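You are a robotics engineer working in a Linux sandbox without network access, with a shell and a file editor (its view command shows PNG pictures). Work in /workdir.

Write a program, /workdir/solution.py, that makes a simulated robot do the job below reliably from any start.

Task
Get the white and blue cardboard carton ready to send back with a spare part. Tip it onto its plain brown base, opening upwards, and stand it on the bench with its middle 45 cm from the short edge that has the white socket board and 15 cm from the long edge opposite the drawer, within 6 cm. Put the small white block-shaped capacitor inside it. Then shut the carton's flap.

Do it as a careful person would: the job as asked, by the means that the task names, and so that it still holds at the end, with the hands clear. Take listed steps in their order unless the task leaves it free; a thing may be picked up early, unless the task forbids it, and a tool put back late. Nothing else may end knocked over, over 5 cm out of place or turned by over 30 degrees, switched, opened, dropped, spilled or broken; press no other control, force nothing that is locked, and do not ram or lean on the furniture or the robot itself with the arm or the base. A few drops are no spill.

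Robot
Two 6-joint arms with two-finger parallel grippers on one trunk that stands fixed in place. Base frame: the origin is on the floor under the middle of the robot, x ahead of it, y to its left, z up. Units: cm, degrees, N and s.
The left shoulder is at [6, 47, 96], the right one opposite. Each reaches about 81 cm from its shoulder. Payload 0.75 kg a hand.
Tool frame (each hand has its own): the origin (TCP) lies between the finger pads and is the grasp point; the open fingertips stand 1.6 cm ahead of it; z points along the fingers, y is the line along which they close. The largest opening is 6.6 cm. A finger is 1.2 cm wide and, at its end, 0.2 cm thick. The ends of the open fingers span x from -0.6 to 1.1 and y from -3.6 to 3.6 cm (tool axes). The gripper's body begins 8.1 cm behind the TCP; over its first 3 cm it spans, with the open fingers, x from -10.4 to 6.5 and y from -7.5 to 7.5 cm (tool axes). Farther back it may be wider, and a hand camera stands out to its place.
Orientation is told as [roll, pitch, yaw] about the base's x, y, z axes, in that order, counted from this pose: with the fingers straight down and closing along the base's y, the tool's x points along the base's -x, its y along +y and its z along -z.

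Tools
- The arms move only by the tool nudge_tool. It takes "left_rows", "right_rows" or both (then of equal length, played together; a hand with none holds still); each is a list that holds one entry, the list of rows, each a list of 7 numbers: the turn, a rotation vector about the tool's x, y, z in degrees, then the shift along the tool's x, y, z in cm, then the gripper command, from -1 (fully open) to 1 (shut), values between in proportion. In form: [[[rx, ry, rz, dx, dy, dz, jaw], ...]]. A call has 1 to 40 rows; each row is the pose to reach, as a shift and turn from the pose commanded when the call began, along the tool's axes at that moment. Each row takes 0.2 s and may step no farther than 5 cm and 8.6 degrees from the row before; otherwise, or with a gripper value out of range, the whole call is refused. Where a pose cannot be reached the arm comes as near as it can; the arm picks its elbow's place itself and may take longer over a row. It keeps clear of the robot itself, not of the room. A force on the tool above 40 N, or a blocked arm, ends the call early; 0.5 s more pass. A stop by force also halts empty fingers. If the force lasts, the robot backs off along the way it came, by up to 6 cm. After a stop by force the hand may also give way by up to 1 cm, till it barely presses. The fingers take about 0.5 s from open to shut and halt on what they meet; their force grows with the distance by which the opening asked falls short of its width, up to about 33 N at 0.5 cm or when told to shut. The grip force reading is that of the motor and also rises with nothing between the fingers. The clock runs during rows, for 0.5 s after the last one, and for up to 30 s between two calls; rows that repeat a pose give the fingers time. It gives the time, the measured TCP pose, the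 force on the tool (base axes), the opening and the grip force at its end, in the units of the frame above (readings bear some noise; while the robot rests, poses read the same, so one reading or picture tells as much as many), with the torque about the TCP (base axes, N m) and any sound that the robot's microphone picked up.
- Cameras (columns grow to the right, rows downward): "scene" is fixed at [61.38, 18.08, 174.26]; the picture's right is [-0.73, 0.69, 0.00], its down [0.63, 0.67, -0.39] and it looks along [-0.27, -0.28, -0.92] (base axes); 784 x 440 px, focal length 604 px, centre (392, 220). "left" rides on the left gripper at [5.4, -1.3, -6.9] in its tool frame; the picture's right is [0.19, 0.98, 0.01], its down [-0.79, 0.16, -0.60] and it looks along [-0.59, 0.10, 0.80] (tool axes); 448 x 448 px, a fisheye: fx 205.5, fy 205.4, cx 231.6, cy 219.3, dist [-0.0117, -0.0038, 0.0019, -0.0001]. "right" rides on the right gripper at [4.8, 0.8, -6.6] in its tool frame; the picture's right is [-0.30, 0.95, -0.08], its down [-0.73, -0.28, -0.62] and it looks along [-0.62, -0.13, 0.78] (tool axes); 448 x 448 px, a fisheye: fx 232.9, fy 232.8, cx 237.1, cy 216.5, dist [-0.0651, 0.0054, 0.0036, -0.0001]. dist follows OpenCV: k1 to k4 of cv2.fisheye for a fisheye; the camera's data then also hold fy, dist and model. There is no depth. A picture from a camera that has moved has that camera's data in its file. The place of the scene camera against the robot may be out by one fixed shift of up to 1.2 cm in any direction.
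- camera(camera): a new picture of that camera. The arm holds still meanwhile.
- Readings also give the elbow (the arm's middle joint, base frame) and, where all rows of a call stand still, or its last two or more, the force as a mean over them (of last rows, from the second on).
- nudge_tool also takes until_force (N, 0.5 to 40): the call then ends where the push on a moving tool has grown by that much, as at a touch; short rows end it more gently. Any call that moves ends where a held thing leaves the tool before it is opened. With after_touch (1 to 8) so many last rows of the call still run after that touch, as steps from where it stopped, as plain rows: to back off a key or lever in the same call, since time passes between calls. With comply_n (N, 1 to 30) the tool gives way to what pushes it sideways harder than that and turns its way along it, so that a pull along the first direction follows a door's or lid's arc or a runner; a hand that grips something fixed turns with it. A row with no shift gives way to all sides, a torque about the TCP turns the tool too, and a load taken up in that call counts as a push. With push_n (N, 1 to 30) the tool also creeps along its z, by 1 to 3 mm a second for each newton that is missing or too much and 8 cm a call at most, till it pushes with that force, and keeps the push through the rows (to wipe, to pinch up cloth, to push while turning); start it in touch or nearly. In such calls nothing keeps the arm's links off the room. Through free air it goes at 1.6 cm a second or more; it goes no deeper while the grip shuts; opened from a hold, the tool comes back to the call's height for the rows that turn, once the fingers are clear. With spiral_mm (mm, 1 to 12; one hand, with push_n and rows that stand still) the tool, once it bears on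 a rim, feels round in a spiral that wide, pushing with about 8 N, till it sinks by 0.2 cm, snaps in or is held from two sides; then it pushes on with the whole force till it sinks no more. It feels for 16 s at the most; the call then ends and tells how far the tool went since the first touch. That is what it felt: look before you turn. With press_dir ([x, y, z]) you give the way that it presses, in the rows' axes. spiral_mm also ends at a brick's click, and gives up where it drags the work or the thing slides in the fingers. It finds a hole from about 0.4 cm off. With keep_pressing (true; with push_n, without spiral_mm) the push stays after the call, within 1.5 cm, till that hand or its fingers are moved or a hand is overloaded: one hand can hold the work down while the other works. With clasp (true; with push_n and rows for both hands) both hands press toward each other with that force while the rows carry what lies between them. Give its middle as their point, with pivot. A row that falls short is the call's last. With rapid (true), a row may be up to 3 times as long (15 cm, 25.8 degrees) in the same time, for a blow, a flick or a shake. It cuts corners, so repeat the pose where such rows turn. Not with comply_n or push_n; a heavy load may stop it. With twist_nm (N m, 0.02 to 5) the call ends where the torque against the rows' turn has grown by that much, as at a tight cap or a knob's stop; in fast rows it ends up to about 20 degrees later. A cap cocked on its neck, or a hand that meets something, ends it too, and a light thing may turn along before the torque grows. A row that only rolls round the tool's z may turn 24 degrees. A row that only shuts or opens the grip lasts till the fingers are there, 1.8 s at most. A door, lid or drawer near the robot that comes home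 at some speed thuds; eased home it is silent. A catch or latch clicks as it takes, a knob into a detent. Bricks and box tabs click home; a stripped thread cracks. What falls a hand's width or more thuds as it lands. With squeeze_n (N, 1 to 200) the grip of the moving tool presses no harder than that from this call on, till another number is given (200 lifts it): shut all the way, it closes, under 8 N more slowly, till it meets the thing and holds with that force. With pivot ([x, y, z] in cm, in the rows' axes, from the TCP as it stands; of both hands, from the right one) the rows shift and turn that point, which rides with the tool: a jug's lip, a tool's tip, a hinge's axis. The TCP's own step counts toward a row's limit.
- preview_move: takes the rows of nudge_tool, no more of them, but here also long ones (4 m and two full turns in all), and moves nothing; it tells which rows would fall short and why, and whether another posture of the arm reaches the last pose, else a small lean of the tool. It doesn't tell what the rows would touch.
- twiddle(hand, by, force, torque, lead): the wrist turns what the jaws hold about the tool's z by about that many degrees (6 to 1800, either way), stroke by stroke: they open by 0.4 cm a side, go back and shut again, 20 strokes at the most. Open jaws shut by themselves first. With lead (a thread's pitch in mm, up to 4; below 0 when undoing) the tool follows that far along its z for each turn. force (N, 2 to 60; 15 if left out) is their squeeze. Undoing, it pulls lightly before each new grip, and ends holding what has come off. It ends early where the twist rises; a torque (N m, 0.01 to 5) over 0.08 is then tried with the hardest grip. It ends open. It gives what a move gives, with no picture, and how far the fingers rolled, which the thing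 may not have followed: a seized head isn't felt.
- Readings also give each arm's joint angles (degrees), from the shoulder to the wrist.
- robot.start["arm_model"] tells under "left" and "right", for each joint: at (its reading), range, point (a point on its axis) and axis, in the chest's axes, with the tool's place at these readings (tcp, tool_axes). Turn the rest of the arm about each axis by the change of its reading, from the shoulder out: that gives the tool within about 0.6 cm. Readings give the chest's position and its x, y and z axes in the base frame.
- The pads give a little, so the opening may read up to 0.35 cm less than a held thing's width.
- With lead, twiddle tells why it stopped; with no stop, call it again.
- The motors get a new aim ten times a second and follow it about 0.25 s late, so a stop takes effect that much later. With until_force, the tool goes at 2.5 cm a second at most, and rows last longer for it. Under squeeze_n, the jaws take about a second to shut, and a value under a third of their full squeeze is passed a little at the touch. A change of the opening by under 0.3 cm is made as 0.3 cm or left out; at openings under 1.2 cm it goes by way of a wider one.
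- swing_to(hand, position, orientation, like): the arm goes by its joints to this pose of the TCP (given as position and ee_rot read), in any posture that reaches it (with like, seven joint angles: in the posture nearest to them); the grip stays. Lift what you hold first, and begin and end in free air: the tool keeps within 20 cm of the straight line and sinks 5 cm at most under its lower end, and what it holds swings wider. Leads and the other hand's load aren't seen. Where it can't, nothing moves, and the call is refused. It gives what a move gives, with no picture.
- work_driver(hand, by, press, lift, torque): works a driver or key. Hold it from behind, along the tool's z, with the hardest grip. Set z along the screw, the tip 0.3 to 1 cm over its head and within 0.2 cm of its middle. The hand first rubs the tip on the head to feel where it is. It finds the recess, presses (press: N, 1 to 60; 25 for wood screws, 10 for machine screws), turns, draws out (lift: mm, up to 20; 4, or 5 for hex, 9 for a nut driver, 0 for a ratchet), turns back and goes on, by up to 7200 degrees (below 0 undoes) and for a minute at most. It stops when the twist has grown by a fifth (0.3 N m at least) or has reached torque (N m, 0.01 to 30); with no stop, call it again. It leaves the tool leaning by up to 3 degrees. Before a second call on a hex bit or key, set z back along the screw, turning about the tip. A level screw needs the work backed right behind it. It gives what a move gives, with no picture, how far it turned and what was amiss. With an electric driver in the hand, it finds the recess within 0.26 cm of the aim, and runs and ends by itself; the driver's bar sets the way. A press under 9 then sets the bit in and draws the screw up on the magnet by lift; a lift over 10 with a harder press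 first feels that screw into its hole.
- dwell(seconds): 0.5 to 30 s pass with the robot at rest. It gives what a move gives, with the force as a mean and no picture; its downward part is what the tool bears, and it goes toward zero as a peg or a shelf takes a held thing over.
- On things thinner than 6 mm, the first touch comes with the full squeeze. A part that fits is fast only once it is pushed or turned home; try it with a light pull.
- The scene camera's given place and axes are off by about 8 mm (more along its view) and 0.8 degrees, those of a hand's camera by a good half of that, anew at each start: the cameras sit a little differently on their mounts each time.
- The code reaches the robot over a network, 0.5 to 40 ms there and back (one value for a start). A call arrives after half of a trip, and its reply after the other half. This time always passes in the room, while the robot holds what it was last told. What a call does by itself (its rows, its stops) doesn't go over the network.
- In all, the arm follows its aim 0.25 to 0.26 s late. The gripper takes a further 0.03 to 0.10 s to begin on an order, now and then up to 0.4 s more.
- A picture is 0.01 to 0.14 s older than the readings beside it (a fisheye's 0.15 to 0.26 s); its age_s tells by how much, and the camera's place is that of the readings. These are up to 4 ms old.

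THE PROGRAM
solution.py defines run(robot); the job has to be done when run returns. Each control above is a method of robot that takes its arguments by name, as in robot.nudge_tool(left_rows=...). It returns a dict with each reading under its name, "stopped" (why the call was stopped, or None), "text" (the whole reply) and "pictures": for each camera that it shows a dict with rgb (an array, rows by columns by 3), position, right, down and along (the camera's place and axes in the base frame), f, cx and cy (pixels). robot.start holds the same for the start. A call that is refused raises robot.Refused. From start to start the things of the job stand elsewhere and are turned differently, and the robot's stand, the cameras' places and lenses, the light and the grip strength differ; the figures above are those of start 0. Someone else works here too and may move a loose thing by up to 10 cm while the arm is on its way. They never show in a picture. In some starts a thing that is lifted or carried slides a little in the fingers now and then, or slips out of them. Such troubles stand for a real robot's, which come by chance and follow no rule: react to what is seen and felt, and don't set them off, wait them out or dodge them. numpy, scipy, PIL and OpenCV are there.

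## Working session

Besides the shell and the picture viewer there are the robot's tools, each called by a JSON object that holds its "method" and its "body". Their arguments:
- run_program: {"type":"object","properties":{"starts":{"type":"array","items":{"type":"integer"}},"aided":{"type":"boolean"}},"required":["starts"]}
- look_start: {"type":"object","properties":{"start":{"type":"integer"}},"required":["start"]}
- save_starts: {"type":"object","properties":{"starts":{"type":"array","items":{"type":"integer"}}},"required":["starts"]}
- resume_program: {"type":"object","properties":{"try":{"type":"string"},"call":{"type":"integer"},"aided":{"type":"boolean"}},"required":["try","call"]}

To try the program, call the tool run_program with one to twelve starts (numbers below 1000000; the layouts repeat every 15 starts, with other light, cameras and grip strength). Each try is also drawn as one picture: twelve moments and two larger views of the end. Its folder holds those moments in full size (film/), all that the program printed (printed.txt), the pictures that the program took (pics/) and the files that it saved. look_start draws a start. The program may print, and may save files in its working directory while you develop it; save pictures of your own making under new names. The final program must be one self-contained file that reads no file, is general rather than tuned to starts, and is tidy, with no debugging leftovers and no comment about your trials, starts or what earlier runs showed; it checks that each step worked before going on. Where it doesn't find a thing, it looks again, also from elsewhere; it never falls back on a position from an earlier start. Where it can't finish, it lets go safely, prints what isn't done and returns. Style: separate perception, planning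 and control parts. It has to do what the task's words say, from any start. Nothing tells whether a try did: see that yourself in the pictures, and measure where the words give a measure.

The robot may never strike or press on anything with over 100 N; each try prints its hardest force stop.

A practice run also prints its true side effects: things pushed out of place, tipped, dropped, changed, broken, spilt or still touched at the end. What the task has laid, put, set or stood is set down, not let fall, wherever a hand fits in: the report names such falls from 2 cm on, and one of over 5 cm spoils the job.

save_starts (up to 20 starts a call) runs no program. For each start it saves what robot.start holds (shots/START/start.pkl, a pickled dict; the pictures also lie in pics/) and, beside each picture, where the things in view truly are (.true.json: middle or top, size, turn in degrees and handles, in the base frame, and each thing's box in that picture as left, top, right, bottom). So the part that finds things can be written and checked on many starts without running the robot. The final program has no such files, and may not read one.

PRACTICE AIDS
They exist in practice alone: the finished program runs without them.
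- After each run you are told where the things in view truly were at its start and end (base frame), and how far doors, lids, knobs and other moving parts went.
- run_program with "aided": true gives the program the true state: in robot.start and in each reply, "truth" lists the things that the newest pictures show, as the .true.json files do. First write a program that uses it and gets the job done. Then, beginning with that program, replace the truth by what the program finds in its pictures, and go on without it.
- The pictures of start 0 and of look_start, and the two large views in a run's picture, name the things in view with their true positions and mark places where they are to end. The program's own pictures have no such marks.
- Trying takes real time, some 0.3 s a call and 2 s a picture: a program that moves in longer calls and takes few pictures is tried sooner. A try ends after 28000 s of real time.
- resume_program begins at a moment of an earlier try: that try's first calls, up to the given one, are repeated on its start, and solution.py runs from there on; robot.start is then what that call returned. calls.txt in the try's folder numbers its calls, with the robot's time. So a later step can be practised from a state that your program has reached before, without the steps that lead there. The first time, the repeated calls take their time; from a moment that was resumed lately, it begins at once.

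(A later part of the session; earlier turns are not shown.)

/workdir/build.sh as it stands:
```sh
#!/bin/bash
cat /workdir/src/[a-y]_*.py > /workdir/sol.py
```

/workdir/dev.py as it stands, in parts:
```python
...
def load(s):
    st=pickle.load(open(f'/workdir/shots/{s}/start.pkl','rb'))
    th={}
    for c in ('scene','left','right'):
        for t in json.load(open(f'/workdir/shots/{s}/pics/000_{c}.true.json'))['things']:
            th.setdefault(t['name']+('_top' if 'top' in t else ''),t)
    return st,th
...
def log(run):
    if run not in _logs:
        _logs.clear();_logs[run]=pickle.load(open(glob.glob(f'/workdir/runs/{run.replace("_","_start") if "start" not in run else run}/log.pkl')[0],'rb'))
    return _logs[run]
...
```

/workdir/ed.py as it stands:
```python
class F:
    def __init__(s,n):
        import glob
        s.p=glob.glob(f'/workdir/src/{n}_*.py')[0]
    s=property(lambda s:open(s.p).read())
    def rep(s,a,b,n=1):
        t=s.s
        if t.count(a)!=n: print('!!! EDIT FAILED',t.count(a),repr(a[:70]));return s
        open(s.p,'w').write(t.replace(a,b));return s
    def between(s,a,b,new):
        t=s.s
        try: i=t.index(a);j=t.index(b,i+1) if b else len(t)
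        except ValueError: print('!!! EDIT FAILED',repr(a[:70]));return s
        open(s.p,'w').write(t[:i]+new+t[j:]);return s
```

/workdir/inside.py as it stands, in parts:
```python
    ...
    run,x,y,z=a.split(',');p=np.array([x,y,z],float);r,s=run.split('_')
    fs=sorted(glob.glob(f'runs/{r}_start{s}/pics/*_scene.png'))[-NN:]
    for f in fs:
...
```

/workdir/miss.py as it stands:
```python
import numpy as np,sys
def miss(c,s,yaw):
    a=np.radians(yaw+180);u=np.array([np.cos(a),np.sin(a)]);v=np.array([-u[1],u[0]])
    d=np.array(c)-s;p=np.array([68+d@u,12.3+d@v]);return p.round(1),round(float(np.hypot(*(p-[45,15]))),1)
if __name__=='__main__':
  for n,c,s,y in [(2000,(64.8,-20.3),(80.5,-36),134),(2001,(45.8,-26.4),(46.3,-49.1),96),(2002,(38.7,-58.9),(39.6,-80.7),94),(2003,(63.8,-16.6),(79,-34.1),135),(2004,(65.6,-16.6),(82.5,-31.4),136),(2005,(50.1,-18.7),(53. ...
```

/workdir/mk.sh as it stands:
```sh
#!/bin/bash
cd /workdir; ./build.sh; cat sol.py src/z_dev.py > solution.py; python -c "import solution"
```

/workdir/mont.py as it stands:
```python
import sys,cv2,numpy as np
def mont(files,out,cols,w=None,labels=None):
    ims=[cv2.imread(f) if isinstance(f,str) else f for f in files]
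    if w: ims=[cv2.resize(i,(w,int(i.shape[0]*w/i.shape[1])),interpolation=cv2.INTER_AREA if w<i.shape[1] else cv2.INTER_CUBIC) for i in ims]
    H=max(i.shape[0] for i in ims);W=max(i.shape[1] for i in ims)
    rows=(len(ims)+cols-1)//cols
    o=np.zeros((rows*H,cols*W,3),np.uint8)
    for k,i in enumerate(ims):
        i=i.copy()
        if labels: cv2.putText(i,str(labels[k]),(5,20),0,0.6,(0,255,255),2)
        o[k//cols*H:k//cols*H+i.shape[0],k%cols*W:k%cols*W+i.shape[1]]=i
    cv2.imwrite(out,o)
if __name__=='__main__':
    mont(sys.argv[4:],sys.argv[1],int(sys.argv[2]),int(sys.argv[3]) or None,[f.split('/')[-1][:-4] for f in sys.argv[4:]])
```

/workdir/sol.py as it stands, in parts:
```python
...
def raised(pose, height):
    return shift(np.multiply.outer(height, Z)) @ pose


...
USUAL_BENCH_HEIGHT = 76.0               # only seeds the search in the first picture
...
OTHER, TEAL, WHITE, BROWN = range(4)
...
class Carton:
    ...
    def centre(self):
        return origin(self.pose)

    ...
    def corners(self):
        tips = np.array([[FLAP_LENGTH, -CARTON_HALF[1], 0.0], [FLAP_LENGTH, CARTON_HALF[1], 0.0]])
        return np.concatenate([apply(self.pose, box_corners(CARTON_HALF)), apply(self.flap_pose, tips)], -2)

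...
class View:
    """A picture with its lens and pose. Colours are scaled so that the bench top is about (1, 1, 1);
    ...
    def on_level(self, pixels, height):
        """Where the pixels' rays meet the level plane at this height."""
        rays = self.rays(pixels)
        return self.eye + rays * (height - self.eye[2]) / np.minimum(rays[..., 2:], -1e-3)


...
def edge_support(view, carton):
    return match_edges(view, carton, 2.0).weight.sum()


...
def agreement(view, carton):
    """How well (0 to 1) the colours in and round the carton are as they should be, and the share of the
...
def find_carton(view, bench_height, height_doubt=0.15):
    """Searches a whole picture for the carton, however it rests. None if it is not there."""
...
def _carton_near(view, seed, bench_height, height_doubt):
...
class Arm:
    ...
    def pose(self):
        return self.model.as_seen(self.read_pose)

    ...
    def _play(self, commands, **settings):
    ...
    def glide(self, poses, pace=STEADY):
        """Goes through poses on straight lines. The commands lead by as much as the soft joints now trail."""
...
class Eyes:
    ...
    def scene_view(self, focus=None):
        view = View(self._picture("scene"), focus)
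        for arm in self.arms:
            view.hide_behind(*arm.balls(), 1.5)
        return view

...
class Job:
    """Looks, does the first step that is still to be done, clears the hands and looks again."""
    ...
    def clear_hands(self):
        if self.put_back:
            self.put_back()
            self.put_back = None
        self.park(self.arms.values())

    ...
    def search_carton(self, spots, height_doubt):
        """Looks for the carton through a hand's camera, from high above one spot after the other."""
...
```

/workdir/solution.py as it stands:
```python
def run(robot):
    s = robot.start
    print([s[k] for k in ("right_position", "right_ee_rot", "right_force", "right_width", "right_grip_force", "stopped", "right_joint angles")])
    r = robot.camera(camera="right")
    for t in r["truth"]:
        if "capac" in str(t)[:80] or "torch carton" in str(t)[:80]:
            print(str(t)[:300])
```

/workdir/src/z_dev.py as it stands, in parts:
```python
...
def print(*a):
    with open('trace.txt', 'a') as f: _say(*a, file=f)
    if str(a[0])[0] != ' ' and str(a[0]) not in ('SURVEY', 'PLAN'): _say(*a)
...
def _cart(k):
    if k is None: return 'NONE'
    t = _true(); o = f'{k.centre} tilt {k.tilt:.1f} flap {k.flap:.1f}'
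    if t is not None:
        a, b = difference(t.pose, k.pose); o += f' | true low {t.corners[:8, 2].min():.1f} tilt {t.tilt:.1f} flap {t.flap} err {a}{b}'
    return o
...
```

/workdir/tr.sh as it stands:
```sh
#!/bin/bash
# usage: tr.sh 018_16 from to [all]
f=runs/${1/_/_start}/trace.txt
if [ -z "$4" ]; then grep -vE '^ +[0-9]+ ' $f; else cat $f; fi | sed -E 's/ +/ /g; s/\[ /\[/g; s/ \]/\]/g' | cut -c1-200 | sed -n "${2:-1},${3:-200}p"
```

```bash
cd /workdir && python - <<'E'
from ed import F
f=F('f')
f.rep("    FAST, STEADY, SLOW = (3.3, 6.5), (1.5, 4.0), (0.8, 3.0)     # cm and degrees a row\n",
      "    FAST, STEADY, SLOW, CREEPING = (3.3, 6.5), (1.5, 4.0), (0.8, 3.0), (0.4, 3.0)       # cm and degrees a row\n")
f.rep("self.pose[2, 3] - pose[2, 3] - self.TOUCH_STEP))], self.SLOW)","self.pose[2, 3] - pose[2, 3] - self.TOUCH_STEP))], self.CREEPING)")
f.rep("self.glide([raised(self.pose, -self.TOUCH_STEP)], self.SLOW)","self.glide([raised(self.pose, -self.TOUCH_STEP)], self.CREEPING)")
f.rep("""    def grip(self, opening, squeeze=FULL_SQUEEZE):
""","""    def hold_still(self, **settings):
        self._play(np.array([self.command] * 3), **settings)

    def grip(self, opening, squeeze=FULL_SQUEEZE):
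""")
f.rep("            self._play(np.array([self.command] * 3), squeeze_n=squeeze)","            self.hold_still(squeeze_n=squeeze)")
g=F('g')
g.rep('''if the hand still has it."""
        if arm.is_loaded:''','''if the hand still has it."""
        arm.hold_still()        # fingers that have only just lost it are not shut yet
        if arm.is_loaded:''')
E
./build.sh && cp sol.py solution.py && diff safe_061.py solution.py; awk 'length>120' solution.py | wc -l; cp sol.py safe_066.py; md5sum solution.py
```

```text
1601c1601
<     FAST, STEADY, SLOW = (3.3, 6.5), (1.5, 4.0), (0.8, 3.0)     # cm and degrees a row
---
>     FAST, STEADY, SLOW, CREEPING = (3.3, 6.5), (1.5, 4.0), (0.8, 3.0), (0.4, 3.0)       # cm and degrees a row
1714c1714
<         self.glide([raised(pose, min(1.0, self.pose[2, 3] - pose[2, 3] - self.TOUCH_STEP))], self.SLOW)
---
>         self.glide([raised(pose, min(1.0, self.pose[2, 3] - pose[2, 3] - self.TOUCH_STEP))], self.CREEPING)
1719c1719
<             self.glide([raised(self.pose, -self.TOUCH_STEP)], self.SLOW)
---
>             self.glide([raised(self.pose, -self.TOUCH_STEP)], self.CREEPING)
1728a1729,1731
>     def hold_still(self, **settings):
>         self._play(np.array([self.command] * 3), **settings)
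> 
1733c1736
<             self._play(np.array([self.command] * 3), squeeze_n=squeeze)
---
>             self.hold_still(squeeze_n=squeeze)
2199a2203
>         arm.hold_still()        # fingers that have only just lost it are not shut yet
0
da8dd4abb2fd75e63b186a422c7e6946  solution.py
```

{"method": "run_program", "body": {"starts": [6000,6001,6002,6003,6004,6005,6006,6007,6008,6009,6010,6011]}}

```text
start 6000: the program ran to its end; ended at 260 s after 148 calls; force stops 0; side effects: none; picture: runs/066_start6000/film.png
truly, at the start (base frame, cm): torch carton middle [37.2, 11.6, 80.4], turned 96.0 degrees; bench back strip top [39.4, -37.0, 76.9], turned 96.0 degrees; fan capacitor middle [27.9, -1.7, 77.8], turned 67.0 degrees; torch carton top [37.2, 11.6, 77.1], turned 96.0 degrees; carton flap middle [37.7, 6.5, 89.3], turned to 91.0 degrees (shut 0.0, open 150.0); plastic cup middle [35.8, 22.8, 81.4], turned 131.0 degrees
truly, at the end (base frame, cm): torch carton middle [38.2, -15.7, 80.4], turned 79.0 degrees; bench back strip top [39.4, -37.0, 76.9], turned 96.0 degrees; carton flap middle [38.3, -15.3, 83.8], turned to -0.0 degrees (shut 0.0, open 150.0)
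truly, parts that move: carton flap turns from 0 (shut) to 150 (open) degrees: 91 at the start, -0 to 115.7 on the way, -0 at the end; iron mains switch turns from -12 (shut) to 12 (open) degrees: -12 at the start, -12 to -12 on the way, -12 at the end
The carton stands packed and shut at its place.

start 6001: the program ran to its end; ended at 237 s after 137 calls; force stops 0; side effects: none; picture: runs/066_start6001/film.png
truly, at the start (base frame, cm): torch carton middle [39.9, -40.5, 80.0], turned 73.0 degrees; bench back strip top [39.4, -78.4, 75.0], turned 95.0 degrees; fan capacitor middle [25.2, -38.1, 75.9], turned -47.0 degrees; torch carton top [40.9, -37.4, 80.0], turned 73.0 degrees; carton flap middle [37.3, -49.0, 76.1], turned to 80.2 degrees (shut 0.0, open 150.0); plastic cup middle [40.3, -24.1, 79.5], turned 131.0 degrees
truly, at the end (base frame, cm): torch carton middle [39.7, -56.7, 78.4], turned 36.0 degrees; bench back strip top [39.4, -78.4, 75.0], turned 95.0 degrees; carton flap middle [40.1, -56.5, 81.9], turned to -0.0 degrees (shut 0.0, open 150.0); top left small parts cabinet drawer middle [18.5, 91.7, 112.4], slid to 0.0 (shut 0.0, open 12.5)
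truly, parts that move: carton flap turns from 0 (shut) to 150 (open) degrees: 80.2 at the start, -0 to 110 on the way, -0 at the end; top left small parts cabinet drawer slides from 0 (shut) to 125 (open) mm: 0 at the start, 0 to 0 on the way, 0 at the end; iron mains switch turns from -12 (shut) to 12 (open) degrees: -12 at the start, -12 to -12 on the way, -12 at the end; combination pliers jaw turns from 0 (shut) to 38 (open) degrees: 3 at the start, 3 to 3 on the way, 3 at the end
The carton stands packed and shut at its place.

start 6002: the program ran to its end; ended at 244 s after 139 calls; force stops 0; side effects: none; picture: runs/066_start6002/film.png
truly, at the start (base frame, cm): torch carton middle [47.4, 4.4, 79.8], turned 135.0 degrees; bench back strip top [80.0, -31.6, 76.4], turned 135.0 degrees; fan capacitor middle [42.2, -7.0, 77.3], turned -131.0 degrees; torch carton top [47.4, 4.4, 76.6], turned 135.0 degrees; carton flap middle [50.0, 1.8, 88.6], turned to 76.1 degrees (shut 0.0, open 150.0); plastic cup middle [42.7, 15.2, 80.9], turned 164.0 degrees
truly, at the end (base frame, cm): torch carton middle [64.2, -16.9, 79.8], turned 120.0 degrees; bench back strip top [80.0, -31.6, 76.4], turned 135.0 degrees; carton flap middle [64.0, -16.5, 83.3], turned to -0.0 degrees (shut 0.0, open 150.0)
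truly, parts that move: carton flap turns from 0 (shut) to 150 (open) degrees: 76.1 at the start, -0 to 115.2 on the way, -0 at the end; iron mains switch turns from -12 (shut) to 12 (open) degrees: -12 at the start, -12 to -12 on the way, -12 at the end
The carton stands packed and shut at its place.

start 6003: the program ran to its end; ended at 257 s after 146 calls; force stops 0; side effects: none; picture: runs/066_start6003/film.png
truly, at the start (base frame, cm): torch carton middle [54.6, -3.6, 81.4], turned 120.0 degrees; bench back strip top [81.4, -34.5, 76.0], turned 136.0 degrees; fan capacitor middle [50.2, -14.8, 76.8], turned 17.0 degrees; torch carton top [53.0, -0.8, 80.9], turned 120.0 degrees; carton flap middle [59.2, -11.7, 78.8], turned to 79.2 degrees (shut 0.0, open 150.0); plastic cup middle [48.2, 8.4, 80.5], turned 79.0 degrees
truly, at the end (base frame, cm): torch carton middle [65.2, -19.1, 79.4], turned 137.0 degrees; bench back strip top [81.4, -34.5, 76.0], turned 136.0 degrees; fan capacitor middle [65.4, -18.4, 77.0], turned -37.0 degrees; torch carton top [65.2, -19.1, 76.1], turned 137.0 degrees; carton flap middle [64.9, -18.8, 82.8], turned to -0.0 degrees (shut 0.0, open 150.0)
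truly, parts that move: carton flap turns from 0 (shut) to 150 (open) degrees: 79.2 at the start, -0 to 112.2 on the way, -0 at the end; iron mains switch turns from -12 (shut) to 12 (open) degrees: -12 at the start, -12 to -12 on the way, -12 at the end
The carton stands packed and shut at its place.

start 6004: the program ran to its end; ended at 338 s after 190 calls; force stops 0; side effects: none; picture: runs/066_start6004/film.png
truly, at the start (base frame, cm): torch carton middle [46.3, 9.7, 78.9], turned 91.0 degrees; bench back strip top [44.9, -38.9, 75.5], turned 91.0 degrees; fan capacitor middle [36.6, 3.6, 76.4], turned 108.0 degrees; torch carton top [46.3, 9.7, 75.6], turned 91.0 degrees; carton flap middle [46.3, 6.6, 87.5], turned to 70.4 degrees (shut 0.0, open 150.0); plastic cup middle [50.0, 19.6, 80.0], turned 89.0 degrees
truly, at the end (base frame, cm): torch carton middle [45.0, -18.3, 78.9], turned 136.0 degrees; bench back strip top [44.9, -38.9, 75.5], turned 91.0 degrees; fan capacitor middle [44.6, -19.1, 76.5], turned -46.0 degrees; carton flap middle [44.7, -18.0, 82.4], turned to -0.0 degrees (shut 0.0, open 150.0)
truly, parts that move: carton flap turns from 0 (shut) to 150 (open) degrees: 70.4 at the start, -0 to 116.5 on the way, -0 at the end; iron mains switch turns from -12 (shut) to 12 (open) degrees: -12 at the start, -12 to -12 on the way, -12 at the end
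The carton stands packed and shut at its place.

start 6005: the program ran to its end; ended at 240 s after 141 calls; force stops 0; side effects: none; picture: runs/066_start6005/film.png
truly, at the start (base frame, cm): torch carton middle [52.0, -2.2, 81.7], turned 137.0 degrees; bench back strip top [80.5, -36.0, 76.5], turned 134.0 degrees; fan capacitor middle [45.8, -15.4, 77.4], turned -31.0 degrees; torch carton top [49.7, 0.0, 81.5], turned 137.0 degrees; carton flap middle [58.5, -8.3, 78.9], turned to 72.0 degrees (shut 0.0, open 150.0)
truly, at the end (base frame, cm): torch carton middle [62.9, -18.1, 80.0], turned 135.0 degrees; bench back strip top [80.5, -36.0, 76.5], turned 134.0 degrees; fan capacitor middle [62.8, -17.9, 77.6], turned -42.0 degrees; torch carton top [62.9, -18.1, 76.7], turned 135.0 degrees; carton flap middle [62.6, -17.8, 83.4], turned to -0.0 degrees (shut 0.0, open 150.0)
truly, parts that move: carton flap turns from 0 (shut) to 150 (open) degrees: 72 at the start, -0 to 112.4 on the way, -0 at the end; iron mains switch turns from -12 (shut) to 12 (open) degrees: -12 at the start, -12 to -12 on the way, -12 at the end
The carton stands packed and shut at its place.

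start 6006: the program ran to its end; ended at 240 s after 141 calls; force stops 0; side effects: none; picture: runs/066_start6006/film.png
truly, at the start (base frame, cm): torch carton middle [45.5, -9.5, 82.5], turned 13.0 degrees; bench back strip top [46.3, -49.2, 76.6], turned 96.0 degrees; fan capacitor middle [36.7, -11.3, 77.5], turned 133.0 degrees; torch carton top [45.0, -6.2, 82.5], turned 13.0 degrees; carton flap middle [46.4, -18.4, 78.4], turned to 82.0 degrees (shut 0.0, open 150.0); plastic cup middle [45.5, 8.4, 81.1], turned 127.0 degrees
truly, at the end (base frame, cm): torch carton middle [43.6, -26.5, 80.0], turned 81.0 degrees; bench back strip top [46.3, -49.2, 76.6], turned 96.0 degrees; fan capacitor middle [43.5, -27.5, 77.6], turned -98.0 degrees; torch carton top [43.6, -26.5, 76.7], turned 81.0 degrees; carton flap middle [43.7, -26.1, 83.5], turned to -0.0 degrees (shut 0.0, open 150.0)
truly, parts that move: carton flap turns from 0 (shut) to 150 (open) degrees: 82 at the start, -0 to 117.1 on the way, -0 at the end; iron mains switch turns from -12 (shut) to 12 (open) degrees: -12 at the start, -12 to -12 on the way, -12 at the end
The carton stands packed and shut at its place.

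start 6007: the program ran to its end; ended at 361 s after 198 calls; force stops 0; side effects: none; picture: runs/066_start6007/film.png
truly, at the start (base frame, cm): torch carton middle [38.8, -32.2, 78.5], turned 94.0 degrees; bench back strip top [39.6, -80.8, 75.1], turned 94.0 degrees; fan capacitor middle [41.3, -43.2, 76.0], turned -160.0 degrees; torch carton top [38.8, -32.2, 75.3], turned 94.0 degrees; carton flap middle [39.1, -36.3, 87.4], turned to 81.7 degrees (shut 0.0, open 150.0); plastic cup middle [36.3, -20.0, 79.6], turned 39.0 degrees; top second small parts cabinet drawer middle [32.8, 90.5, 112.5], slid to 0.0 (shut 0.0, open 12.5)
truly, at the end (base frame, cm): torch carton middle [41.1, -61.1, 78.5], turned 18.0 degrees; bench back strip top [39.6, -80.8, 75.1], turned 94.0 degrees; carton flap middle [41.5, -61.0, 82.0], turned to -0.0 degrees (shut 0.0, open 150.0)
truly, parts that move: carton flap turns from 0 (shut) to 150 (open) degrees: 81.7 at the start, -0 to 116.6 on the way, -0 at the end; top second small parts cabinet drawer slides from 0 (shut) to 125 (open) mm: 0 at the start, 0 to 0 on the way, 0 at the end; iron mains switch turns from -12 (shut) to 12 (open) degrees: -12 at the start, -12 to -12 on the way, -12 at the end
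Setback: the carton is not where it was seen.
Setback: the carton is not where it was seen.
Setback: the carton is not where it was seen.
Setback: the carton is not where it was seen.
Setback: the carton is not where it was seen.
Setback: the carton is not where it was seen.
Setback: the carton is not where it was seen.
Setback: the carton is not where it was seen.
The carton stands packed and shut at its place.

start 6008: the program ran to its end; ended at 256 s after 145 calls; force stops 0; side effects: none; picture: runs/066_start6008/film.png
truly, at the start (base frame, cm): torch carton middle [38.8, 13.5, 80.2], turned 90.0 degrees; bench back strip top [36.6, -35.0, 76.8], turned 90.0 degrees; fan capacitor middle [32.4, 5.6, 77.7], turned -22.0 degrees; torch carton top [38.8, 13.5, 76.9], turned 90.0 degrees; carton flap middle [38.9, 9.3, 89.1], turned to 81.7 degrees (shut 0.0, open 150.0); plastic cup middle [39.2, 24.5, 81.3], turned 65.0 degrees
truly, at the end (base frame, cm): torch carton middle [37.0, -11.4, 80.2], turned 105.0 degrees; bench back strip top [36.6, -35.0, 76.8], turned 90.0 degrees; carton flap middle [36.9, -11.0, 83.7], turned to -0.0 degrees (shut 0.0, open 150.0)
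truly, parts that move: carton flap turns from 0 (shut) to 150 (open) degrees: 81.7 at the start, -0 to 122.5 on the way, -0 at the end; iron mains switch turns from -12 (shut) to 12 (open) degrees: -12 at the start, -12 to -12 on the way, -12 at the end
The carton stands packed and shut at its place.

start 6009: the program ran to its end; ended at 273 s after 150 calls; force stops 0; side effects: none; picture: runs/066_start6009/film.png
truly, at the start (base frame, cm): torch carton middle [56.2, -3.1, 81.4], turned 133.0 degrees; bench back strip top [82.5, -31.4, 76.4], turned 136.0 degrees; fan capacitor middle [42.0, -5.6, 77.2], turned -169.0 degrees; torch carton top [53.9, -0.7, 81.4], turned 133.0 degrees; carton flap middle [62.3, -9.6, 77.4], turned to 81.0 degrees (shut 0.0, open 150.0); plastic cup middle [46.8, 10.2, 80.9], turned 118.0 degrees
truly, at the end (base frame, cm): torch carton middle [65.4, -17.2, 79.8], turned 136.0 degrees; bench back strip top [82.5, -31.4, 76.4], turned 136.0 degrees; fan capacitor middle [66.0, -16.9, 77.4], turned -43.0 degrees; torch carton top [65.4, -17.2, 76.5], turned 136.0 degrees; carton flap middle [65.1, -16.9, 83.2], turned to -0.0 degrees (shut 0.0, open 150.0)
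truly, parts that move: carton flap turns from 0 (shut) to 150 (open) degrees: 81 at the start, -0 to 111.3 on the way, -0 at the end; iron mains switch turns from -12 (shut) to 12 (open) degrees: -12 at the start, -12 to -12 on the way, -12 at the end
The carton stands packed and shut at its place.

start 6010: the program ran to its end; ended at 364 s after 197 calls; force stops 0; side effects: none; picture: runs/066_start6010/film.png
truly, at the start (base frame, cm): torch carton middle [54.0, -1.6, 78.6], turned 50.0 degrees; bench back strip top [20.9, -37.2, 75.2], turned 50.0 degrees; fan capacitor middle [36.7, -3.8, 76.1], turned -160.0 degrees; carton flap middle [52.2, -3.8, 87.1], turned to 67.1 degrees (shut 0.0, open 150.0)
truly, at the end (base frame, cm): torch carton middle [35.2, -20.9, 78.6], turned 125.0 degrees; bench back strip top [20.9, -37.2, 75.2], turned 50.0 degrees; fan capacitor middle [36.1, -22.5, 76.2], turned -52.0 degrees; carton flap middle [34.9, -20.5, 82.1], turned to -0.0 degrees (shut 0.0, open 150.0); green battery middle [25.9, -60.7, 76.7], turned 38.0 degrees
truly, parts that move: carton flap turns from 0 (shut) to 150 (open) degrees: 67.1 at the start, -0 to 109.6 on the way, -0 at the end; iron mains switch turns from -12 (shut) to 12 (open) degrees: -12 at the start, -12 to -12 on the way, -12 at the end
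Setback: the capacitor is not where it was seen.
The carton stands packed and shut at its place.

start 6011: the program ran to its end; ended at 271 s after 147 calls; force stops 0; side effects: none; picture: runs/066_start6011/film.png
truly, at the start (base frame, cm): torch carton middle [53.5, -0.5, 82.5], turned 51.0 degrees; bench back strip top [82.0, -29.9, 76.4], turned 138.0 degrees; fan capacitor middle [48.5, -5.9, 77.3], turned -103.0 degrees; torch carton top [51.1, 1.7, 82.5], turned 51.0 degrees; carton flap middle [59.7, -7.0, 78.4], turned to 81.8 degrees (shut 0.0, open 150.0); plastic cup middle [43.1, 7.9, 81.0], turned 145.0 degrees
truly, at the end (base frame, cm): torch carton middle [64.6, -15.5, 79.9], turned 138.0 degrees; bench back strip top [82.0, -29.9, 76.4], turned 138.0 degrees; torch carton top [64.6, -15.5, 76.6], turned 138.0 degrees; carton flap middle [64.3, -15.2, 83.3], turned to -0.0 degrees (shut 0.0, open 150.0)
truly, parts that move: carton flap turns from 0 (shut) to 150 (open) degrees: 81.8 at the start, -0 to 118 on the way, -0 at the end; iron mains switch turns from -12 (shut) to 12 (open) degrees: -12 at the start, -12 to -12 on the way, -12 at the end
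The carton stands packed and shut at its place.
```

```bash
cd /workdir && python - <<'E'
from miss import miss
print([(n, miss(c,s,y)[1]) for n,c,s,y in [(6000,(38.2,-15.7),(39.4,-37),96),(6001,(39.7,-56.7),(39.4,-78.4),95),(6002,(64.2,-16.9),(80,-31.6),135),(6003,(65.2,-19.1),(81.4,-34.5),136),(6004,(45,-18.3),(44.9,-38.9),91),(6005,(62.9,-18.1),(80.5,-36),134),(6006,(43.6,-26.5),(46.3,-49.2),96),(6007,(41.1,-61.1),(39.6,-80.8),94),(6008,(37,-11.4),(36.6,-35),90),(6009,(65.4,-17.2),(82.5,-31.4),136),(6010,(35.2,-20.9),(20.9,-37.2),50),(6011,(64.6,-15.5),(82,-29.9),138)]])
E
ls runs/066_start6007/pics/*.png | xargs -n1 basename | sed 's/.png//; s/_scene/s/; s/_right/r/' | tr '\n' ' '
python - <<'E'
import glob
from mont import mont
fs=sorted(glob.glob('runs/066_start6007/pics/*_right.png'))[1:]
mont(fs,'v/a.png',10,150,[f.split('/')[-1][:3] for f in fs])
E
```

```text
[(6000, 2.4), (6001, 1.5), (6002, 3.8), (6003, 2.9), (6004, 3.3), (6005, 3.6), (6006, 3.0), (6007, 3.5), (6008, 2.4), (6009, 4.4), (6010, 2.6), (6011, 3.7)]
000_left 000r 000s 003s 007s 008r 012s 016s 017r 021s 025s 026r 030s 034s 035r 039s 043s 044r 048s 052s 053r 057s 061s 062r 066s 070s 071r 075s 081s 082r 085s 086r 088s 089r 096s 100s 101r 105s 106r 108s 109r 111s 113s 117s 118r 120s 121r 123s 124r 126s 127r 132s 133r 135s 136r 138s 139r 151s 154r 156r 172s 173r 176s 177r 184s 185r 188s 192s 193r 196s 197r 199s 200r 218s 219r 222s 
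```

View /workdir/v/a.png

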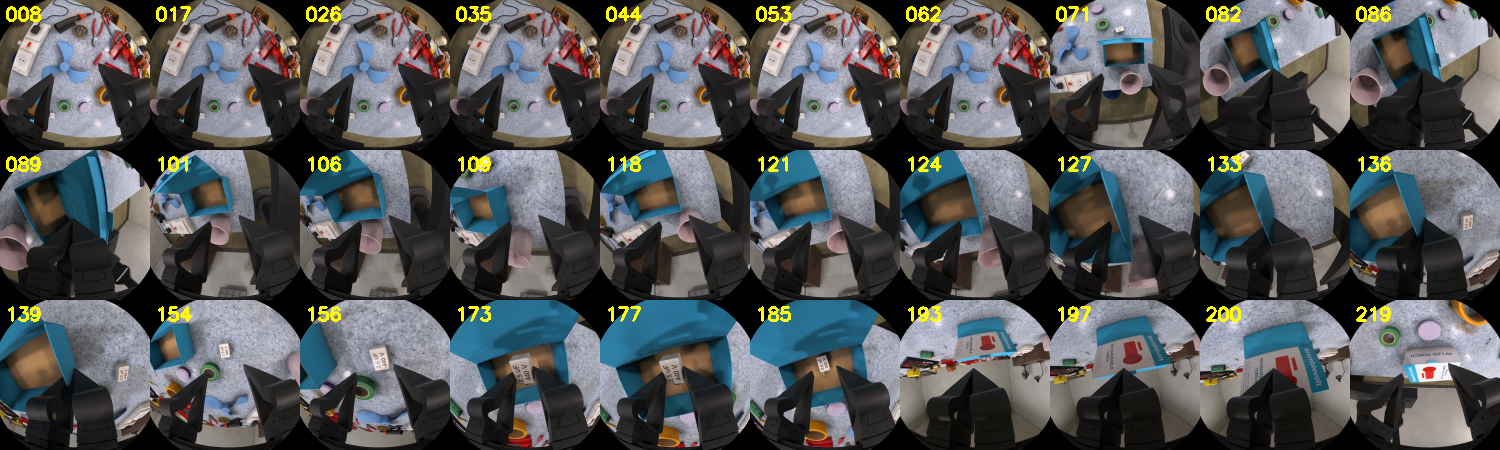

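```bash
cd /workdir && sed -n '/^def agreement/,/^def /p;/^def edge_support/,/^def /p' src/b_carton.py | grep -v "^$"; sed -n '/^def resting_/,$p' src/b_carton.py | grep -v "^$" | sed -n '/^def resting_cartons\|^def carton_guesses\|^def find_carton\|^def guess/,$p' | head -90; grep -n "^def " src/b_carton.py | tr '\n' ' '
```

```text
def edge_support(view, carton):
    return match_edges(view, carton, 2.0).weight.sum()
def fit_carton(carton, views, prior, windows, tool=None):
def agreement(view, carton):
    """How well (0 to 1) the colours in and round the carton are as they should be, and the share of the
    carton's visible edges that is in sight. Deep shade, glare and lettering count for little."""
    points = edge_points(carton)
    points = points[carton.trace(view.eye, unit(points - view.eye))[1] > norm(points - view.eye) - 0.2]
    edges = view.project(points)
    in_sight = view.sees(edges[None]).mean()
    if in_sight == 0:
        return 0.0, 0.0
    low, high = (np.maximum(end, 0).astype(int) for end in (edges.min(0) - 8, edges.max(0) + 8))
    pixels = view.pixel_grid(1)[low[1]:high[1], low[0]:high[0]]
    _, teal, _, brown = cv2.split(sample(view.paint, pixels))
    colour = sample(view.colour, pixels)
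    clear = view.sees(pixels) & ((colour.max(2) > 0.3) | (teal > 0.6))
    glare = (colour.min(2) > 1.15) | (sample(view.clipped, pixels) > 0.5)
    paints = np.where(clear, PAINTS[carton.trace(view.eye, view.rays(pixels))[0]], OTHER)
    seen, white = clear & (teal > 0.6), paints == WHITE
    if (seen & white).sum() < 0.2 * white.sum():
        seen &= ~white
    stroke = int(np.clip(0.5 * view.focal[0] / norm(points - view.eye).min(), 2, 8))
    missing = (paints == TEAL) & ~grown(closed(teal > 0.15, stroke), 1)
    wrong = ((missing * (1 - 0.75 * glare)).sum() + (seen & ~grown(paints == TEAL, 1)).sum()
             + ((paints == BROWN) & ~grown(brown > 0.2, 1)).sum() / 2)
    evidence = (paints == TEAL).sum() + seen.sum() + (paints == BROWN).sum() / 2 + white.sum() / 10
    return 1 - wrong / max(evidence, 1), in_sight
def turn_onto_carton(view, carton, play):
def find_carton(view, bench_height, height_doubt=0.15):
    """Searches a whole picture for the carton, however it rests. None if it is not there."""
    teal = view.paint[..., TEAL] * (1 - view.blind) > 0.8
    count, labels, _, middles = cv2.connectedComponentsWithStats(
        cv2.dilate(teal.astype(np.uint8), np.ones((7, 7), np.uint8)))
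    mass = ndimage.sum_labels(teal, labels, np.arange(1, count))
    for blob in np.argsort(-mass)[:3]:
        seed = view.on_level(middles[1 + blob], bench_height + 5.0)
        carton = _carton_near(view, seed, bench_height, height_doubt)
        match, in_sight = agreement(view, carton)
        if match > 0.6 and in_sight > 0.5:
            return carton
    return None
def _carton_near(view, seed, bench_height, height_doubt):
    def level_grid(cell, reach):
        steps = np.arange(-reach, reach + 1) * cell
        return seed + steps[None, :, None] * X + steps[:, None, None] * Y
    cell, reach, play = 0.8, 22, 13
    evidence = paint_evidence(view, view.project(level_grid(cell, reach + play)))
    rays = unit(level_grid(cell, reach) - view.eye)
    guesses = []
    for (rest, weight), yaw in product(RESTS, range(0, 360, 12)):
        pose = turn(Z, yaw) @ rest
        pose = shift([*seed[:2], bench_height + np.abs(pose[2, :3]) @ CARTON_HALF]) @ pose
        options = []
        for flap in (0, 30, 60, 75, 90, 105, 120, 145):
            if Carton(pose, flap).corners[:, 2].min() > bench_height - 0.5:
                score, slide = best_slide(evidence, paint_layers(Carton(pose, flap), view.eye, rays))
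                options.append((score * weight, weight, Carton(shift([*slide * cell, 0]) @ pose, flap)))
        guesses.append(max(options, key=lambda option: option[0]))
    guesses.sort(key=lambda guess: -guess[0])
    grid = level_grid(0.3, 75)
    evidence, rays = paint_evidence(view, view.project(grid)), unit(grid - view.eye)
    pixels_per_cm = view.focal[0] / norm(seed - view.eye) / view.coarseness
    windows = np.maximum(np.array([2.0, 1.6, 1.2, 1.0, 0.8, 0.6, 0.4]) * pixels_per_cm, 2.0)
    def refined(weight, carton):
        carton, _ = fit_carton(carton, [view], lambda c, _: resting_residuals(c, bench_height, height_doubt), windows)
        score = (evidence * paint_layers(carton, view.eye, rays)).sum() + 4 * edge_support(view, carton)
        return weight * score * (0.93 if carton.stands_askew else 1.0), weight, carton
    best = max((refined(*guess[1:]) for guess in guesses[:8]), key=lambda result: result[0])
    for sign, (axis, flap) in product((-1, 1), ((X + Z, 0), (Y, 0), (Y, 12), (0 * Y, 12))):
        trial = Carton(best[2].pose @ turn(axis, 7 * sign), max(best[2].flap + sign * flap, 0))
        best = max(best, refined(best[1], trial), key=lambda result: result[0])
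    return best[2]
7:def camera_pose(picture): 14:def blurred(image, sigma): 18:def sample(image, pixels, outside=0.0): 24:def disc(radius): 28:def opened(mask, radius): 32:def closed(mask, radius): 36:def grown(mask, radius): 148:def _edge_samples(spacing=0.6): 172:def edge_points(carton, ahead=0.0): 180:def match_edges(view, carton, window): 223:def edge_support(view, carton): 227:def fit_carton(carton, views, prior, windows, tool=None): 267:def resting_residuals(carton, bench_height, height_doubt=0.15): 276:def paint_evidence(view, pixels): 284:def paint_layers(carton, eye, rays): 289:def best_slide(evidence, layers): 296:def agreement(view, carton): 323:def turn_onto_carton(view, carton, play): 337:def likeliest_flap(views, carton): 357:def find_carton(view, bench_height, height_doubt=0.15): 372:def _carton_near(view, seed, bench_height, height_doubt): 
```

View /workdir/runs/066_start6007/pics/012_scene.png

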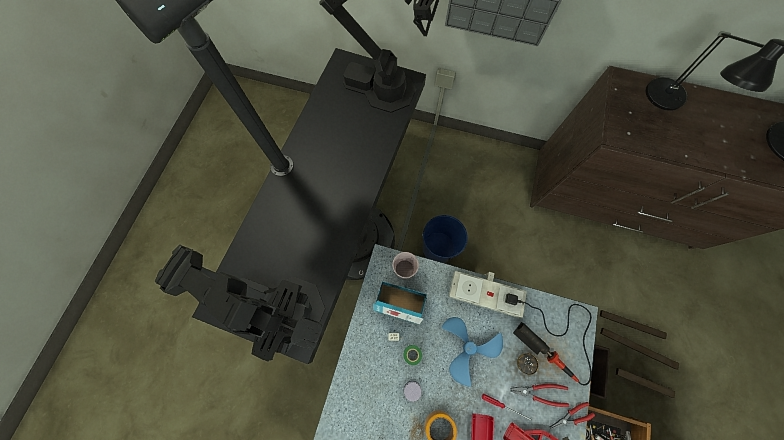

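```bash
cd /workdir && cat > t66.py <<'E'
from dev import *
from sol import *
from multiprocessing import Pool
def pic(f):
    j=json.load(open(f[:-3]+'json'));j['rgb']=cv2.imread(f)[...,::-1].copy();return j
def do(f):
    view=View(pic(f));h=USUAL_BENCH_HEIGHT
    teal = view.paint[..., TEAL] * (1 - view.blind) > 0.8
    count, labels, _, middles = cv2.connectedComponentsWithStats(cv2.dilate(teal.astype(np.uint8), np.ones((7, 7), np.uint8)))
    mass = ndimage.sum_labels(teal, labels, np.arange(1, count));o=[]
    for blob in np.argsort(-mass)[:3]:
        if mass[blob]<40: continue
        import sol
        c = sol._carton_near(view, view.on_level(middles[1 + blob], h + 5.0), h, .7)
        o.append((int(mass[blob]),c.centre[:2].round().astype(int).tolist(),*np.round(agreement(view,c),2).tolist(),int(edge_support(view,c))))
    return f,o
fs=[f'runs/066_start6007/pics/{k:03d}_scene.png' for k in (3,12,66,111,222)]
fs+=[sorted(glob.glob(d+'/pics/*_scene.png'))[1] for r in ('050','052','055','061','066') for d in sorted(glob.glob(f'runs/{r}_*'))]
R=Pool(2).map(do,fs,1)
for f,o in R:
    if len(o)!=1: print(f[5:30],*o)
print(sorted(o[0][2] for f,o in R if len(o)==1))
E
time python t66.py
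```

```text
066_start6007/pics/003_sc (262, [73, -41], 0.79, 1.0, 4) (261, [39, -31], 0.98, 1.0, 22) (236, [73, -41], 0.79, 1.0, 4)
066_start6007/pics/012_sc (267, [73, -41], 0.79, 1.0, 3) (260, [39, -31], 0.98, 1.0, 22) (236, [73, -41], 0.79, 1.0, 3)
066_start6007/pics/066_sc (262, [39, -31], 0.98, 1.0, 22) (255, [73, -41], 0.79, 1.0, 3) (225, [73, -41], 0.79, 1.0, 4)
066_start6007/pics/111_sc (850, [45, -31], 0.98, 1.0, 27) (313, [73, -41], 0.8, 1.0, 4) (280, [73, -41], 0.8, 1.0, 4)
066_start6007/pics/222_sc (430, [41, -60], 1.0, 1.0, 23) (272, [73, -41], 0.79, 1.0, 3) (240, [73, -41], 0.79, 1.0, 4)
055_start4001/pics/004_sc (3864, [53, 1], 1.0, 1.0, 52) (458, [68, -1], 0.81, 1.0, 15)
055_start4010/pics/004_sc (3743, [53, -4], 1.0, 1.0, 45) (104, [68, -5], 0.75, 1.0, 13)
055_start4011/pics/004_sc (7480, [50, 4], 1.0, 1.0, 77) (51, [71, 17], 0.75, 1.0, 1)
061_start5004/pics/004_sc (4301, [56, -2], 1.0, 1.0, 58) (410, [69, -2], 0.77, 1.0, 14)
061_start5006/pics/004_sc (3605, [54, 0], 1.0, 1.0, 41) (304, [77, 22], 0.82, 1.0, 2) (239, [77, 22], 0.82, 1.0, 2)
061_start5009/pics/004_sc (4720, [55, 0], 1.0, 1.0, 42) (1114, [83, 20], 0.8, 0.71, 4) (249, [81, 23], 0.79, 0.78, 5)
066_start6007/pics/003_sc (262, [73, -41], 0.79, 1.0, 4) (261, [39, -31], 0.98, 1.0, 22) (236, [73, -41], 0.79, 1.0, 4)
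[0.97, 0.98, 0.98, 0.98, 0.98, 0.99, 0.99, 0.99, 0.99, 0.99, 0.99, 0.99, 0.99, 0.99, 0.99, 0.99, 0.99, 0.99, 0.99, 0.99, 0.99, 0.99, 0.99, 1.0, 1.0, 1.0, 1.0, 1.0, 1.0, 1.0, 1.0, 1.0, 1.0, 1.0, 1.0, 1.0, 1.0, 1.0, 1.0, 1.0, 1.0, 1.0, 1.0, 1.0, 1.0, 1.0, 1.0, 1.0, 1.0, 1.0, 1.0, 1.0, 1.0]
real	2m50.385s
user	5m35.458s
sys	0m0.931s
```

```bash
cd /workdir && python - <<'E'
from ed import F
b=F('b')
b.between("    for blob in np.argsort(-mass)[:3]:","def _carton_near",'''    best, best_rating = None, 0.0
    for blob in np.argsort(-mass)[:5]:
        seed = view.on_level(middles[1 + blob], bench_height + 5.0)
        carton = _carton_near(view, seed, bench_height, height_doubt)
        (match, in_sight), support = agreement(view, carton), edge_support(view, carton)
        if match < 0.6 or in_sight <= 0.5 or support < 8.0:     # other blue things lack its straight edges
            continue
        if match > 0.93:
            return carton
        if match * support > best_rating:
            best, best_rating = carton, match * support
    return best


''')
g=F('g')
g.rep('''        carton = find_carton(self.eyes.scene_view(), USUAL_BENCH_HEIGHT, 0.7) or self.search_carton(ahead, 0.7)
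''','''        self.searches += 1              # every third is left to the hands, in case the scene camera is misled
        carton = find_carton(self.eyes.scene_view(), USUAL_BENCH_HEIGHT, 0.7) if self.searches % 3 else None
        carton = carton or self.search_carton(ahead, 0.7)
''')
g.rep('''        self.knows_bench = False
''','''        self.knows_bench = False
        self.searches = 0
''')
E
./build.sh; cat > t67.py <<'E'
from dev import *
import sol as S, safe_066 as O
from multiprocessing import Pool
def pic(f):
    j=json.load(open(f[:-3]+'json'));j['rgb']=cv2.imread(f)[...,::-1].copy();return j
def do(f):
    o=[]
    for M in (O,S):
        v=M.View(pic(f));c=M.find_carton(v,M.USUAL_BENCH_HEIGHT,.7)
        o.append(c and (c.centre[:2].round().astype(int).tolist(),round(float(M.agreement(v,c)[0]),2),int(M.edge_support(v,c))))
        if M is O and c and o[0][1]>0.94 and o[0][2]>=8: return f,o*2
    return f,o
fs=[f'runs/066_start6007/pics/{k}.png' for k in ('003_scene','012_scene','008_right','071_right')]
for r in ('055','061','066'):
    for d in sorted(glob.glob(f'runs/{r}_*')):
        a=sorted(glob.glob(d+'/pics/*.png'))[3:];h=[x for x in a if 'scene' not in x]
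        fs+=[h[0],h[len(h)//2],h[-1],a[-1]]
R=Pool(2).map(do,fs,1)
for f,o in R:
    if o[0]!=o[1]: print(f[5:32],*o)
print(len(R),sorted(o[0][2] for f,o in R if o[0] and o[0][1]>.93)[:20])
E
time python t67.py
```

```text
066_start6007/pics/003_scen ([73, -41], 0.79, 4) ([39, -31], 0.98, 22)
066_start6007/pics/012_scen ([73, -41], 0.79, 3) ([39, -31], 0.98, 22)
066_start6007/pics/008_righ ([58, -45], 0.76, 1) None
055_start4001/pics/227_righ ([69, -19], 0.93, 3) None
055_start4002/pics/166_righ ([50, -22], 0.95, 5) None
055_start4003/pics/070_left ([61, 42], 0.75, 7) None
055_start4004/pics/191_righ ([63, -30], 0.79, 4) None
055_start4005/pics/068_righ ([76, -17], 0.86, 4) None
055_start4007/pics/072_righ ([69, -24], 0.81, 2) None
055_start4007/pics/159_righ ([58, -33], 0.67, 0) None
055_start4008/pics/073_righ ([69, -28], 0.81, 8) ([66, -20], 0.91, 15)
055_start4008/pics/160_righ ([66, -19], 0.96, 5) None
055_start4010/pics/169_righ ([65, -19], 0.98, 4) None
061_start5000/pics/190_righ ([65, -22], 0.99, 5) None
061_start5001/pics/070_left ([67, 33], 0.6, 0) None
061_start5001/pics/168_left ([64, 44], 0.9, 3) None
061_start5002/pics/072_righ ([46, -33], 0.76, 2) ([55, -20], 0.74, 8)
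061_start5002/pics/157_righ ([41, -18], 0.98, 4) None
061_start5004/pics/077_righ ([76, -34], 0.83, 5) None
061_start5004/pics/166_righ ([66, -17], 0.93, 6) None
061_start5006/pics/077_righ ([78, -26], 0.67, 7) None
061_start5006/pics/150_righ ([66, -18], 0.65, 0) None
061_start5009/pics/191_righ ([63, -19], 0.99, 4) None
061_start5009/pics/193_scen ([83, 21], 0.8, 3) ([64, -16], 0.99, 22)
061_start5010/pics/065_left ([42, -14], 0.72, 2) None
061_start5010/pics/164_righ ([36, -17], 0.99, 5) None
066_start6001/pics/155_righ ([41, -58], 0.98, 5) None
066_start6002/pics/070_righ ([68, -20], 0.88, 2) None
066_start6003/pics/166_righ ([69, -23], 0.92, 4) None
066_start6005/pics/074_righ ([67, -24], 0.86, 6) None
066_start6005/pics/161_righ ([67, -22], 0.89, 5) None
066_start6006/pics/076_righ ([48, -38], 0.72, 1) None
066_start6006/pics/159_righ ([43, -27], 0.98, 5) None
066_start6007/pics/008_righ ([58, -45], 0.76, 1) None
066_start6009/pics/170_righ ([65, -18], 0.99, 7) None
066_start6010/pics/106_righ ([51, 3], 0.78, 1) None
066_start6011/pics/167_righ ([66, -17], 0.99, 4) None
148 [4, 4, 4, 4, 5, 5, 5, 5, 5, 5, 7, 8, 8, 8, 8, 8, 8, 8, 9, 9]
real	8m11.450s
user	16m7.010s
sys	0m1.684s
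```

```bash
cd /workdir && python - <<'E'
from ed import F
b=F('b')
b.between("    best, best_rating = None, 0.0","def _carton_near",'''    best, best_support = None, 8.0          # other blue things may match its colours fairly, but not its edges
    for blob in np.argsort(-mass)[:5]:
        seed = view.on_level(middles[1 + blob], bench_height + 5.0)
        carton = _carton_near(view, seed, bench_height, height_doubt)
        (match, in_sight), support = agreement(view, carton), edge_support(view, carton)
        if in_sight > 0.5 and match > 0.92:
            return carton
        if in_sight > 0.5 and match > 0.6 and support > best_support:
            best, best_support = carton, support
    return best


''')
E
./build.sh; python - <<'E'
s=open('/workdir/t67.py').read()
s=s.replace("for r in ('055','061','066'):","for r in ('061',):").replace("o[0][1]>0.94 and o[0][2]>=8","o[0][1]>0.93")
open('/workdir/t67.py','w').write(s)
E
python t67.py; cp z_extra.base src/z_extra.txt; cat >> src/z_extra.txt <<'E'
_gb = Job.get_bearings
def _g(s):
    if s.searches == 0: s.searches = 2
    _gb(s); print('BEARINGS', s.searches, _cart(s.scene.carton))
Job.get_bearings = _g
Job.next_step = lambda s: (lambda: None)
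Job.MOST_STEPS = 3
E
./mk.sh
```

```text
066_start6007/pics/003_scen ([73, -41], 0.79, 4) ([39, -31], 0.98, 22)
066_start6007/pics/012_scen ([73, -41], 0.79, 3) ([39, -31], 0.98, 22)
066_start6007/pics/008_righ ([58, -45], 0.76, 1) None
061_start5001/pics/070_left ([67, 33], 0.6, 0) None
061_start5001/pics/168_left ([64, 44], 0.9, 3) None
061_start5002/pics/072_righ ([46, -33], 0.76, 2) ([55, -20], 0.74, 8)
061_start5004/pics/077_righ ([76, -34], 0.83, 5) None
061_start5006/pics/077_righ ([78, -26], 0.67, 7) None
061_start5006/pics/150_righ ([66, -18], 0.65, 0) None
061_start5009/pics/193_scen ([83, 21], 0.8, 3) ([64, -16], 0.99, 22)
061_start5010/pics/065_left ([42, -14], 0.72, 2) None
52 [4, 4, 5, 5, 8, 9, 9, 11, 13, 14, 14, 16, 17, 17, 18, 19, 19, 20, 20, 22]
```

{"method": "run_program", "body": {"starts": [6007], "aided": true}}

```text
start 6007: the program ran to its end; ended at 59 s after 24 calls; force stops 0; side effects: none; picture: runs/067_start6007/film.png
truly, at the start (base frame, cm): torch carton middle [38.8, -32.2, 78.5], turned 94.0 degrees; bench back strip top [39.6, -80.8, 75.1], turned 94.0 degrees; fan capacitor middle [41.3, -43.2, 76.0], turned -160.0 degrees; torch carton top [38.8, -32.2, 75.3], turned 94.0 degrees; carton flap middle [39.1, -36.3, 87.4], turned to 81.7 degrees (shut 0.0, open 150.0); plastic cup middle [36.3, -20.0, 79.6], turned 39.0 degrees; top second small parts cabinet drawer middle [32.8, 90.5, 112.5], slid to 0.0 (shut 0.0, open 12.5)
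truly, at the end (base frame, cm): torch carton middle [38.8, -32.2, 78.5], turned 94.0 degrees; bench back strip top [39.6, -80.8, 75.1], turned 94.0 degrees; fan capacitor middle [41.3, -43.2, 76.0], turned -160.0 degrees; torch carton top [38.8, -32.2, 75.3], turned 94.0 degrees; carton flap middle [39.1, -36.3, 87.4], turned to 81.7 degrees (shut 0.0, open 150.0)
truly, parts that move: carton flap turns from 0 (shut) to 150 (open) degrees: 81.7 at the start, 81.7 to 81.7 on the way, 81.7 at the end; top second small parts cabinet drawer slides from 0 (shut) to 125 (open) mm: 0 at the start, 0 to 0 on the way, 0 at the end; iron mains switch turns from -12 (shut) to 12 (open) degrees: -12 at the start, -12 to -12 on the way, -12 at the end
Setback: the carton is not where it was seen.
BEARINGS 4 [ 38.9 -31.2  79.4] tilt 0.0 flap 82.4 | true low 75.0 tilt 0.7 flap 81.7 err [ 0.7  0.1 -0.2][0.1 1.  0.9]
Not done: the carton does not stand at its place; the capacitor is not in the carton; the flap is not shut.
real 55
```

```bash
cd /workdir && ./tr.sh 067_6007 1 12; python - <<'E'
from dev import *
for e in log('067_6007')[:6]: print(e['side'],e['who'][-5:-2],e['scene'][1][:3,3].round(1),e['scene'][0][2,3].round(1))
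E
```

```text
PLAN take a look left 0.1 z [0.4 -0.3 -0.9]
PLAN take a look right 0.1 z [-0.1 -0.4 -0.9]
 refit 2 [23. 84. 92. 100. 25. 80.] NONE mis [0. 0. 0.] [0. 0. 0.]
Setback: the carton is not where it was seen.
PLAN take a look right 0.1 z [-0.1 -0.4 -0.9]
 refit 5 [97. 67. 99. 100.] [38.9 -31.2 79.4] tilt 0.0 flap 82.4 | true low 75.0 tilt 0.7 flap 81.7 err [0.7 0.1 -0.2][0.1 1. 0.9] mis [3.7 0.5 -0.] [-0.4 1.4 1.2]
 bench 2 (array([22.8, -13.8, 76.]), np.float64(0.41))
 cap 5 1.82 True [40.5 -42.5 76.9] [0. 0. 1.] err [-0.9 -0.3 -0.] yaw 4 tilt 0
BEARINGS 4 [38.9 -31.2 79.4] tilt 0.0 flap 82.4 | true low 75.0 tilt 0.7 flap 81.7 err [0.7 0.1 -0.2][0.1 1. 0.9]
 cap 6 1.81 True [40.6 -42.4 76.9] [0. 0. 1.] err [-0.7 -0.2 -0.] yaw 4 tilt 0
SURVEY 6 [38.8 -31.2 79.4] tilt 0.0 flap 82.8 | true low 75.0 tilt 0.7 flap 81.7 err [0.7 0. -0.3][0. 1. 0.9] bench 76.0 miss 26.7 cup [6.2 13.4] filled False
 cap 7 1.81 True [40.6 -42.4 76.9] [0. 0. 1.] err [-0.7 -0.2 -0.] yaw 4 tilt 0
left ['_g', 'get_bearings', 'search_carton'] [  -0.   -0. -100.] 76.0
None ['check_carton', 'w', '_refit'] [ 36.8 -27.3  79.4] 76.0
right ['check_carton', 'w', '_refit'] [ 36.8 -27.3  79.4] 76.0
None ['do', '_g', 'get_bearings'] [ 36.8 -27.3  79.4] 76.0
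None ['check_carton', 'w', '_refit'] [ 38.8 -31.2  79.4] 76.0
right ['check_carton', 'w', '_refit'] [ 38.8 -31.2  79.4] 76.0
```

```bash
cd /workdir && sed -i 's/_carton_near/carton_near/g' src/b_carton.py && python - <<'E'
from ed import F
g=F('g')
g.rep('''        carton = carton or self.search_carton(ahead, 0.7)
''','''        if carton is None:
            carton = self.search_carton(ahead, 0.7)
            self.clear_hands()
            carton = self.eyes.pinpoint_carton(carton, 0.7)
''')
g.rep('''    def refind_carton(self, scene, arm):
''','''    def pinpoint_carton(self, carton, height_doubt):
        """A carton that a hand's camera has found, as the scene camera places it, if that sees it too."""
        view = self.scene_view()
        found = carton_near(view, carton.centre, carton.corners[:, 2].min(), height_doubt)
        match, in_sight = agreement(view, found)
        return found if match > 0.88 and in_sight > 0.25 else carton

    def refind_carton(self, scene, arm):
''')
E
./mk.sh
```

```text
(no output)
```

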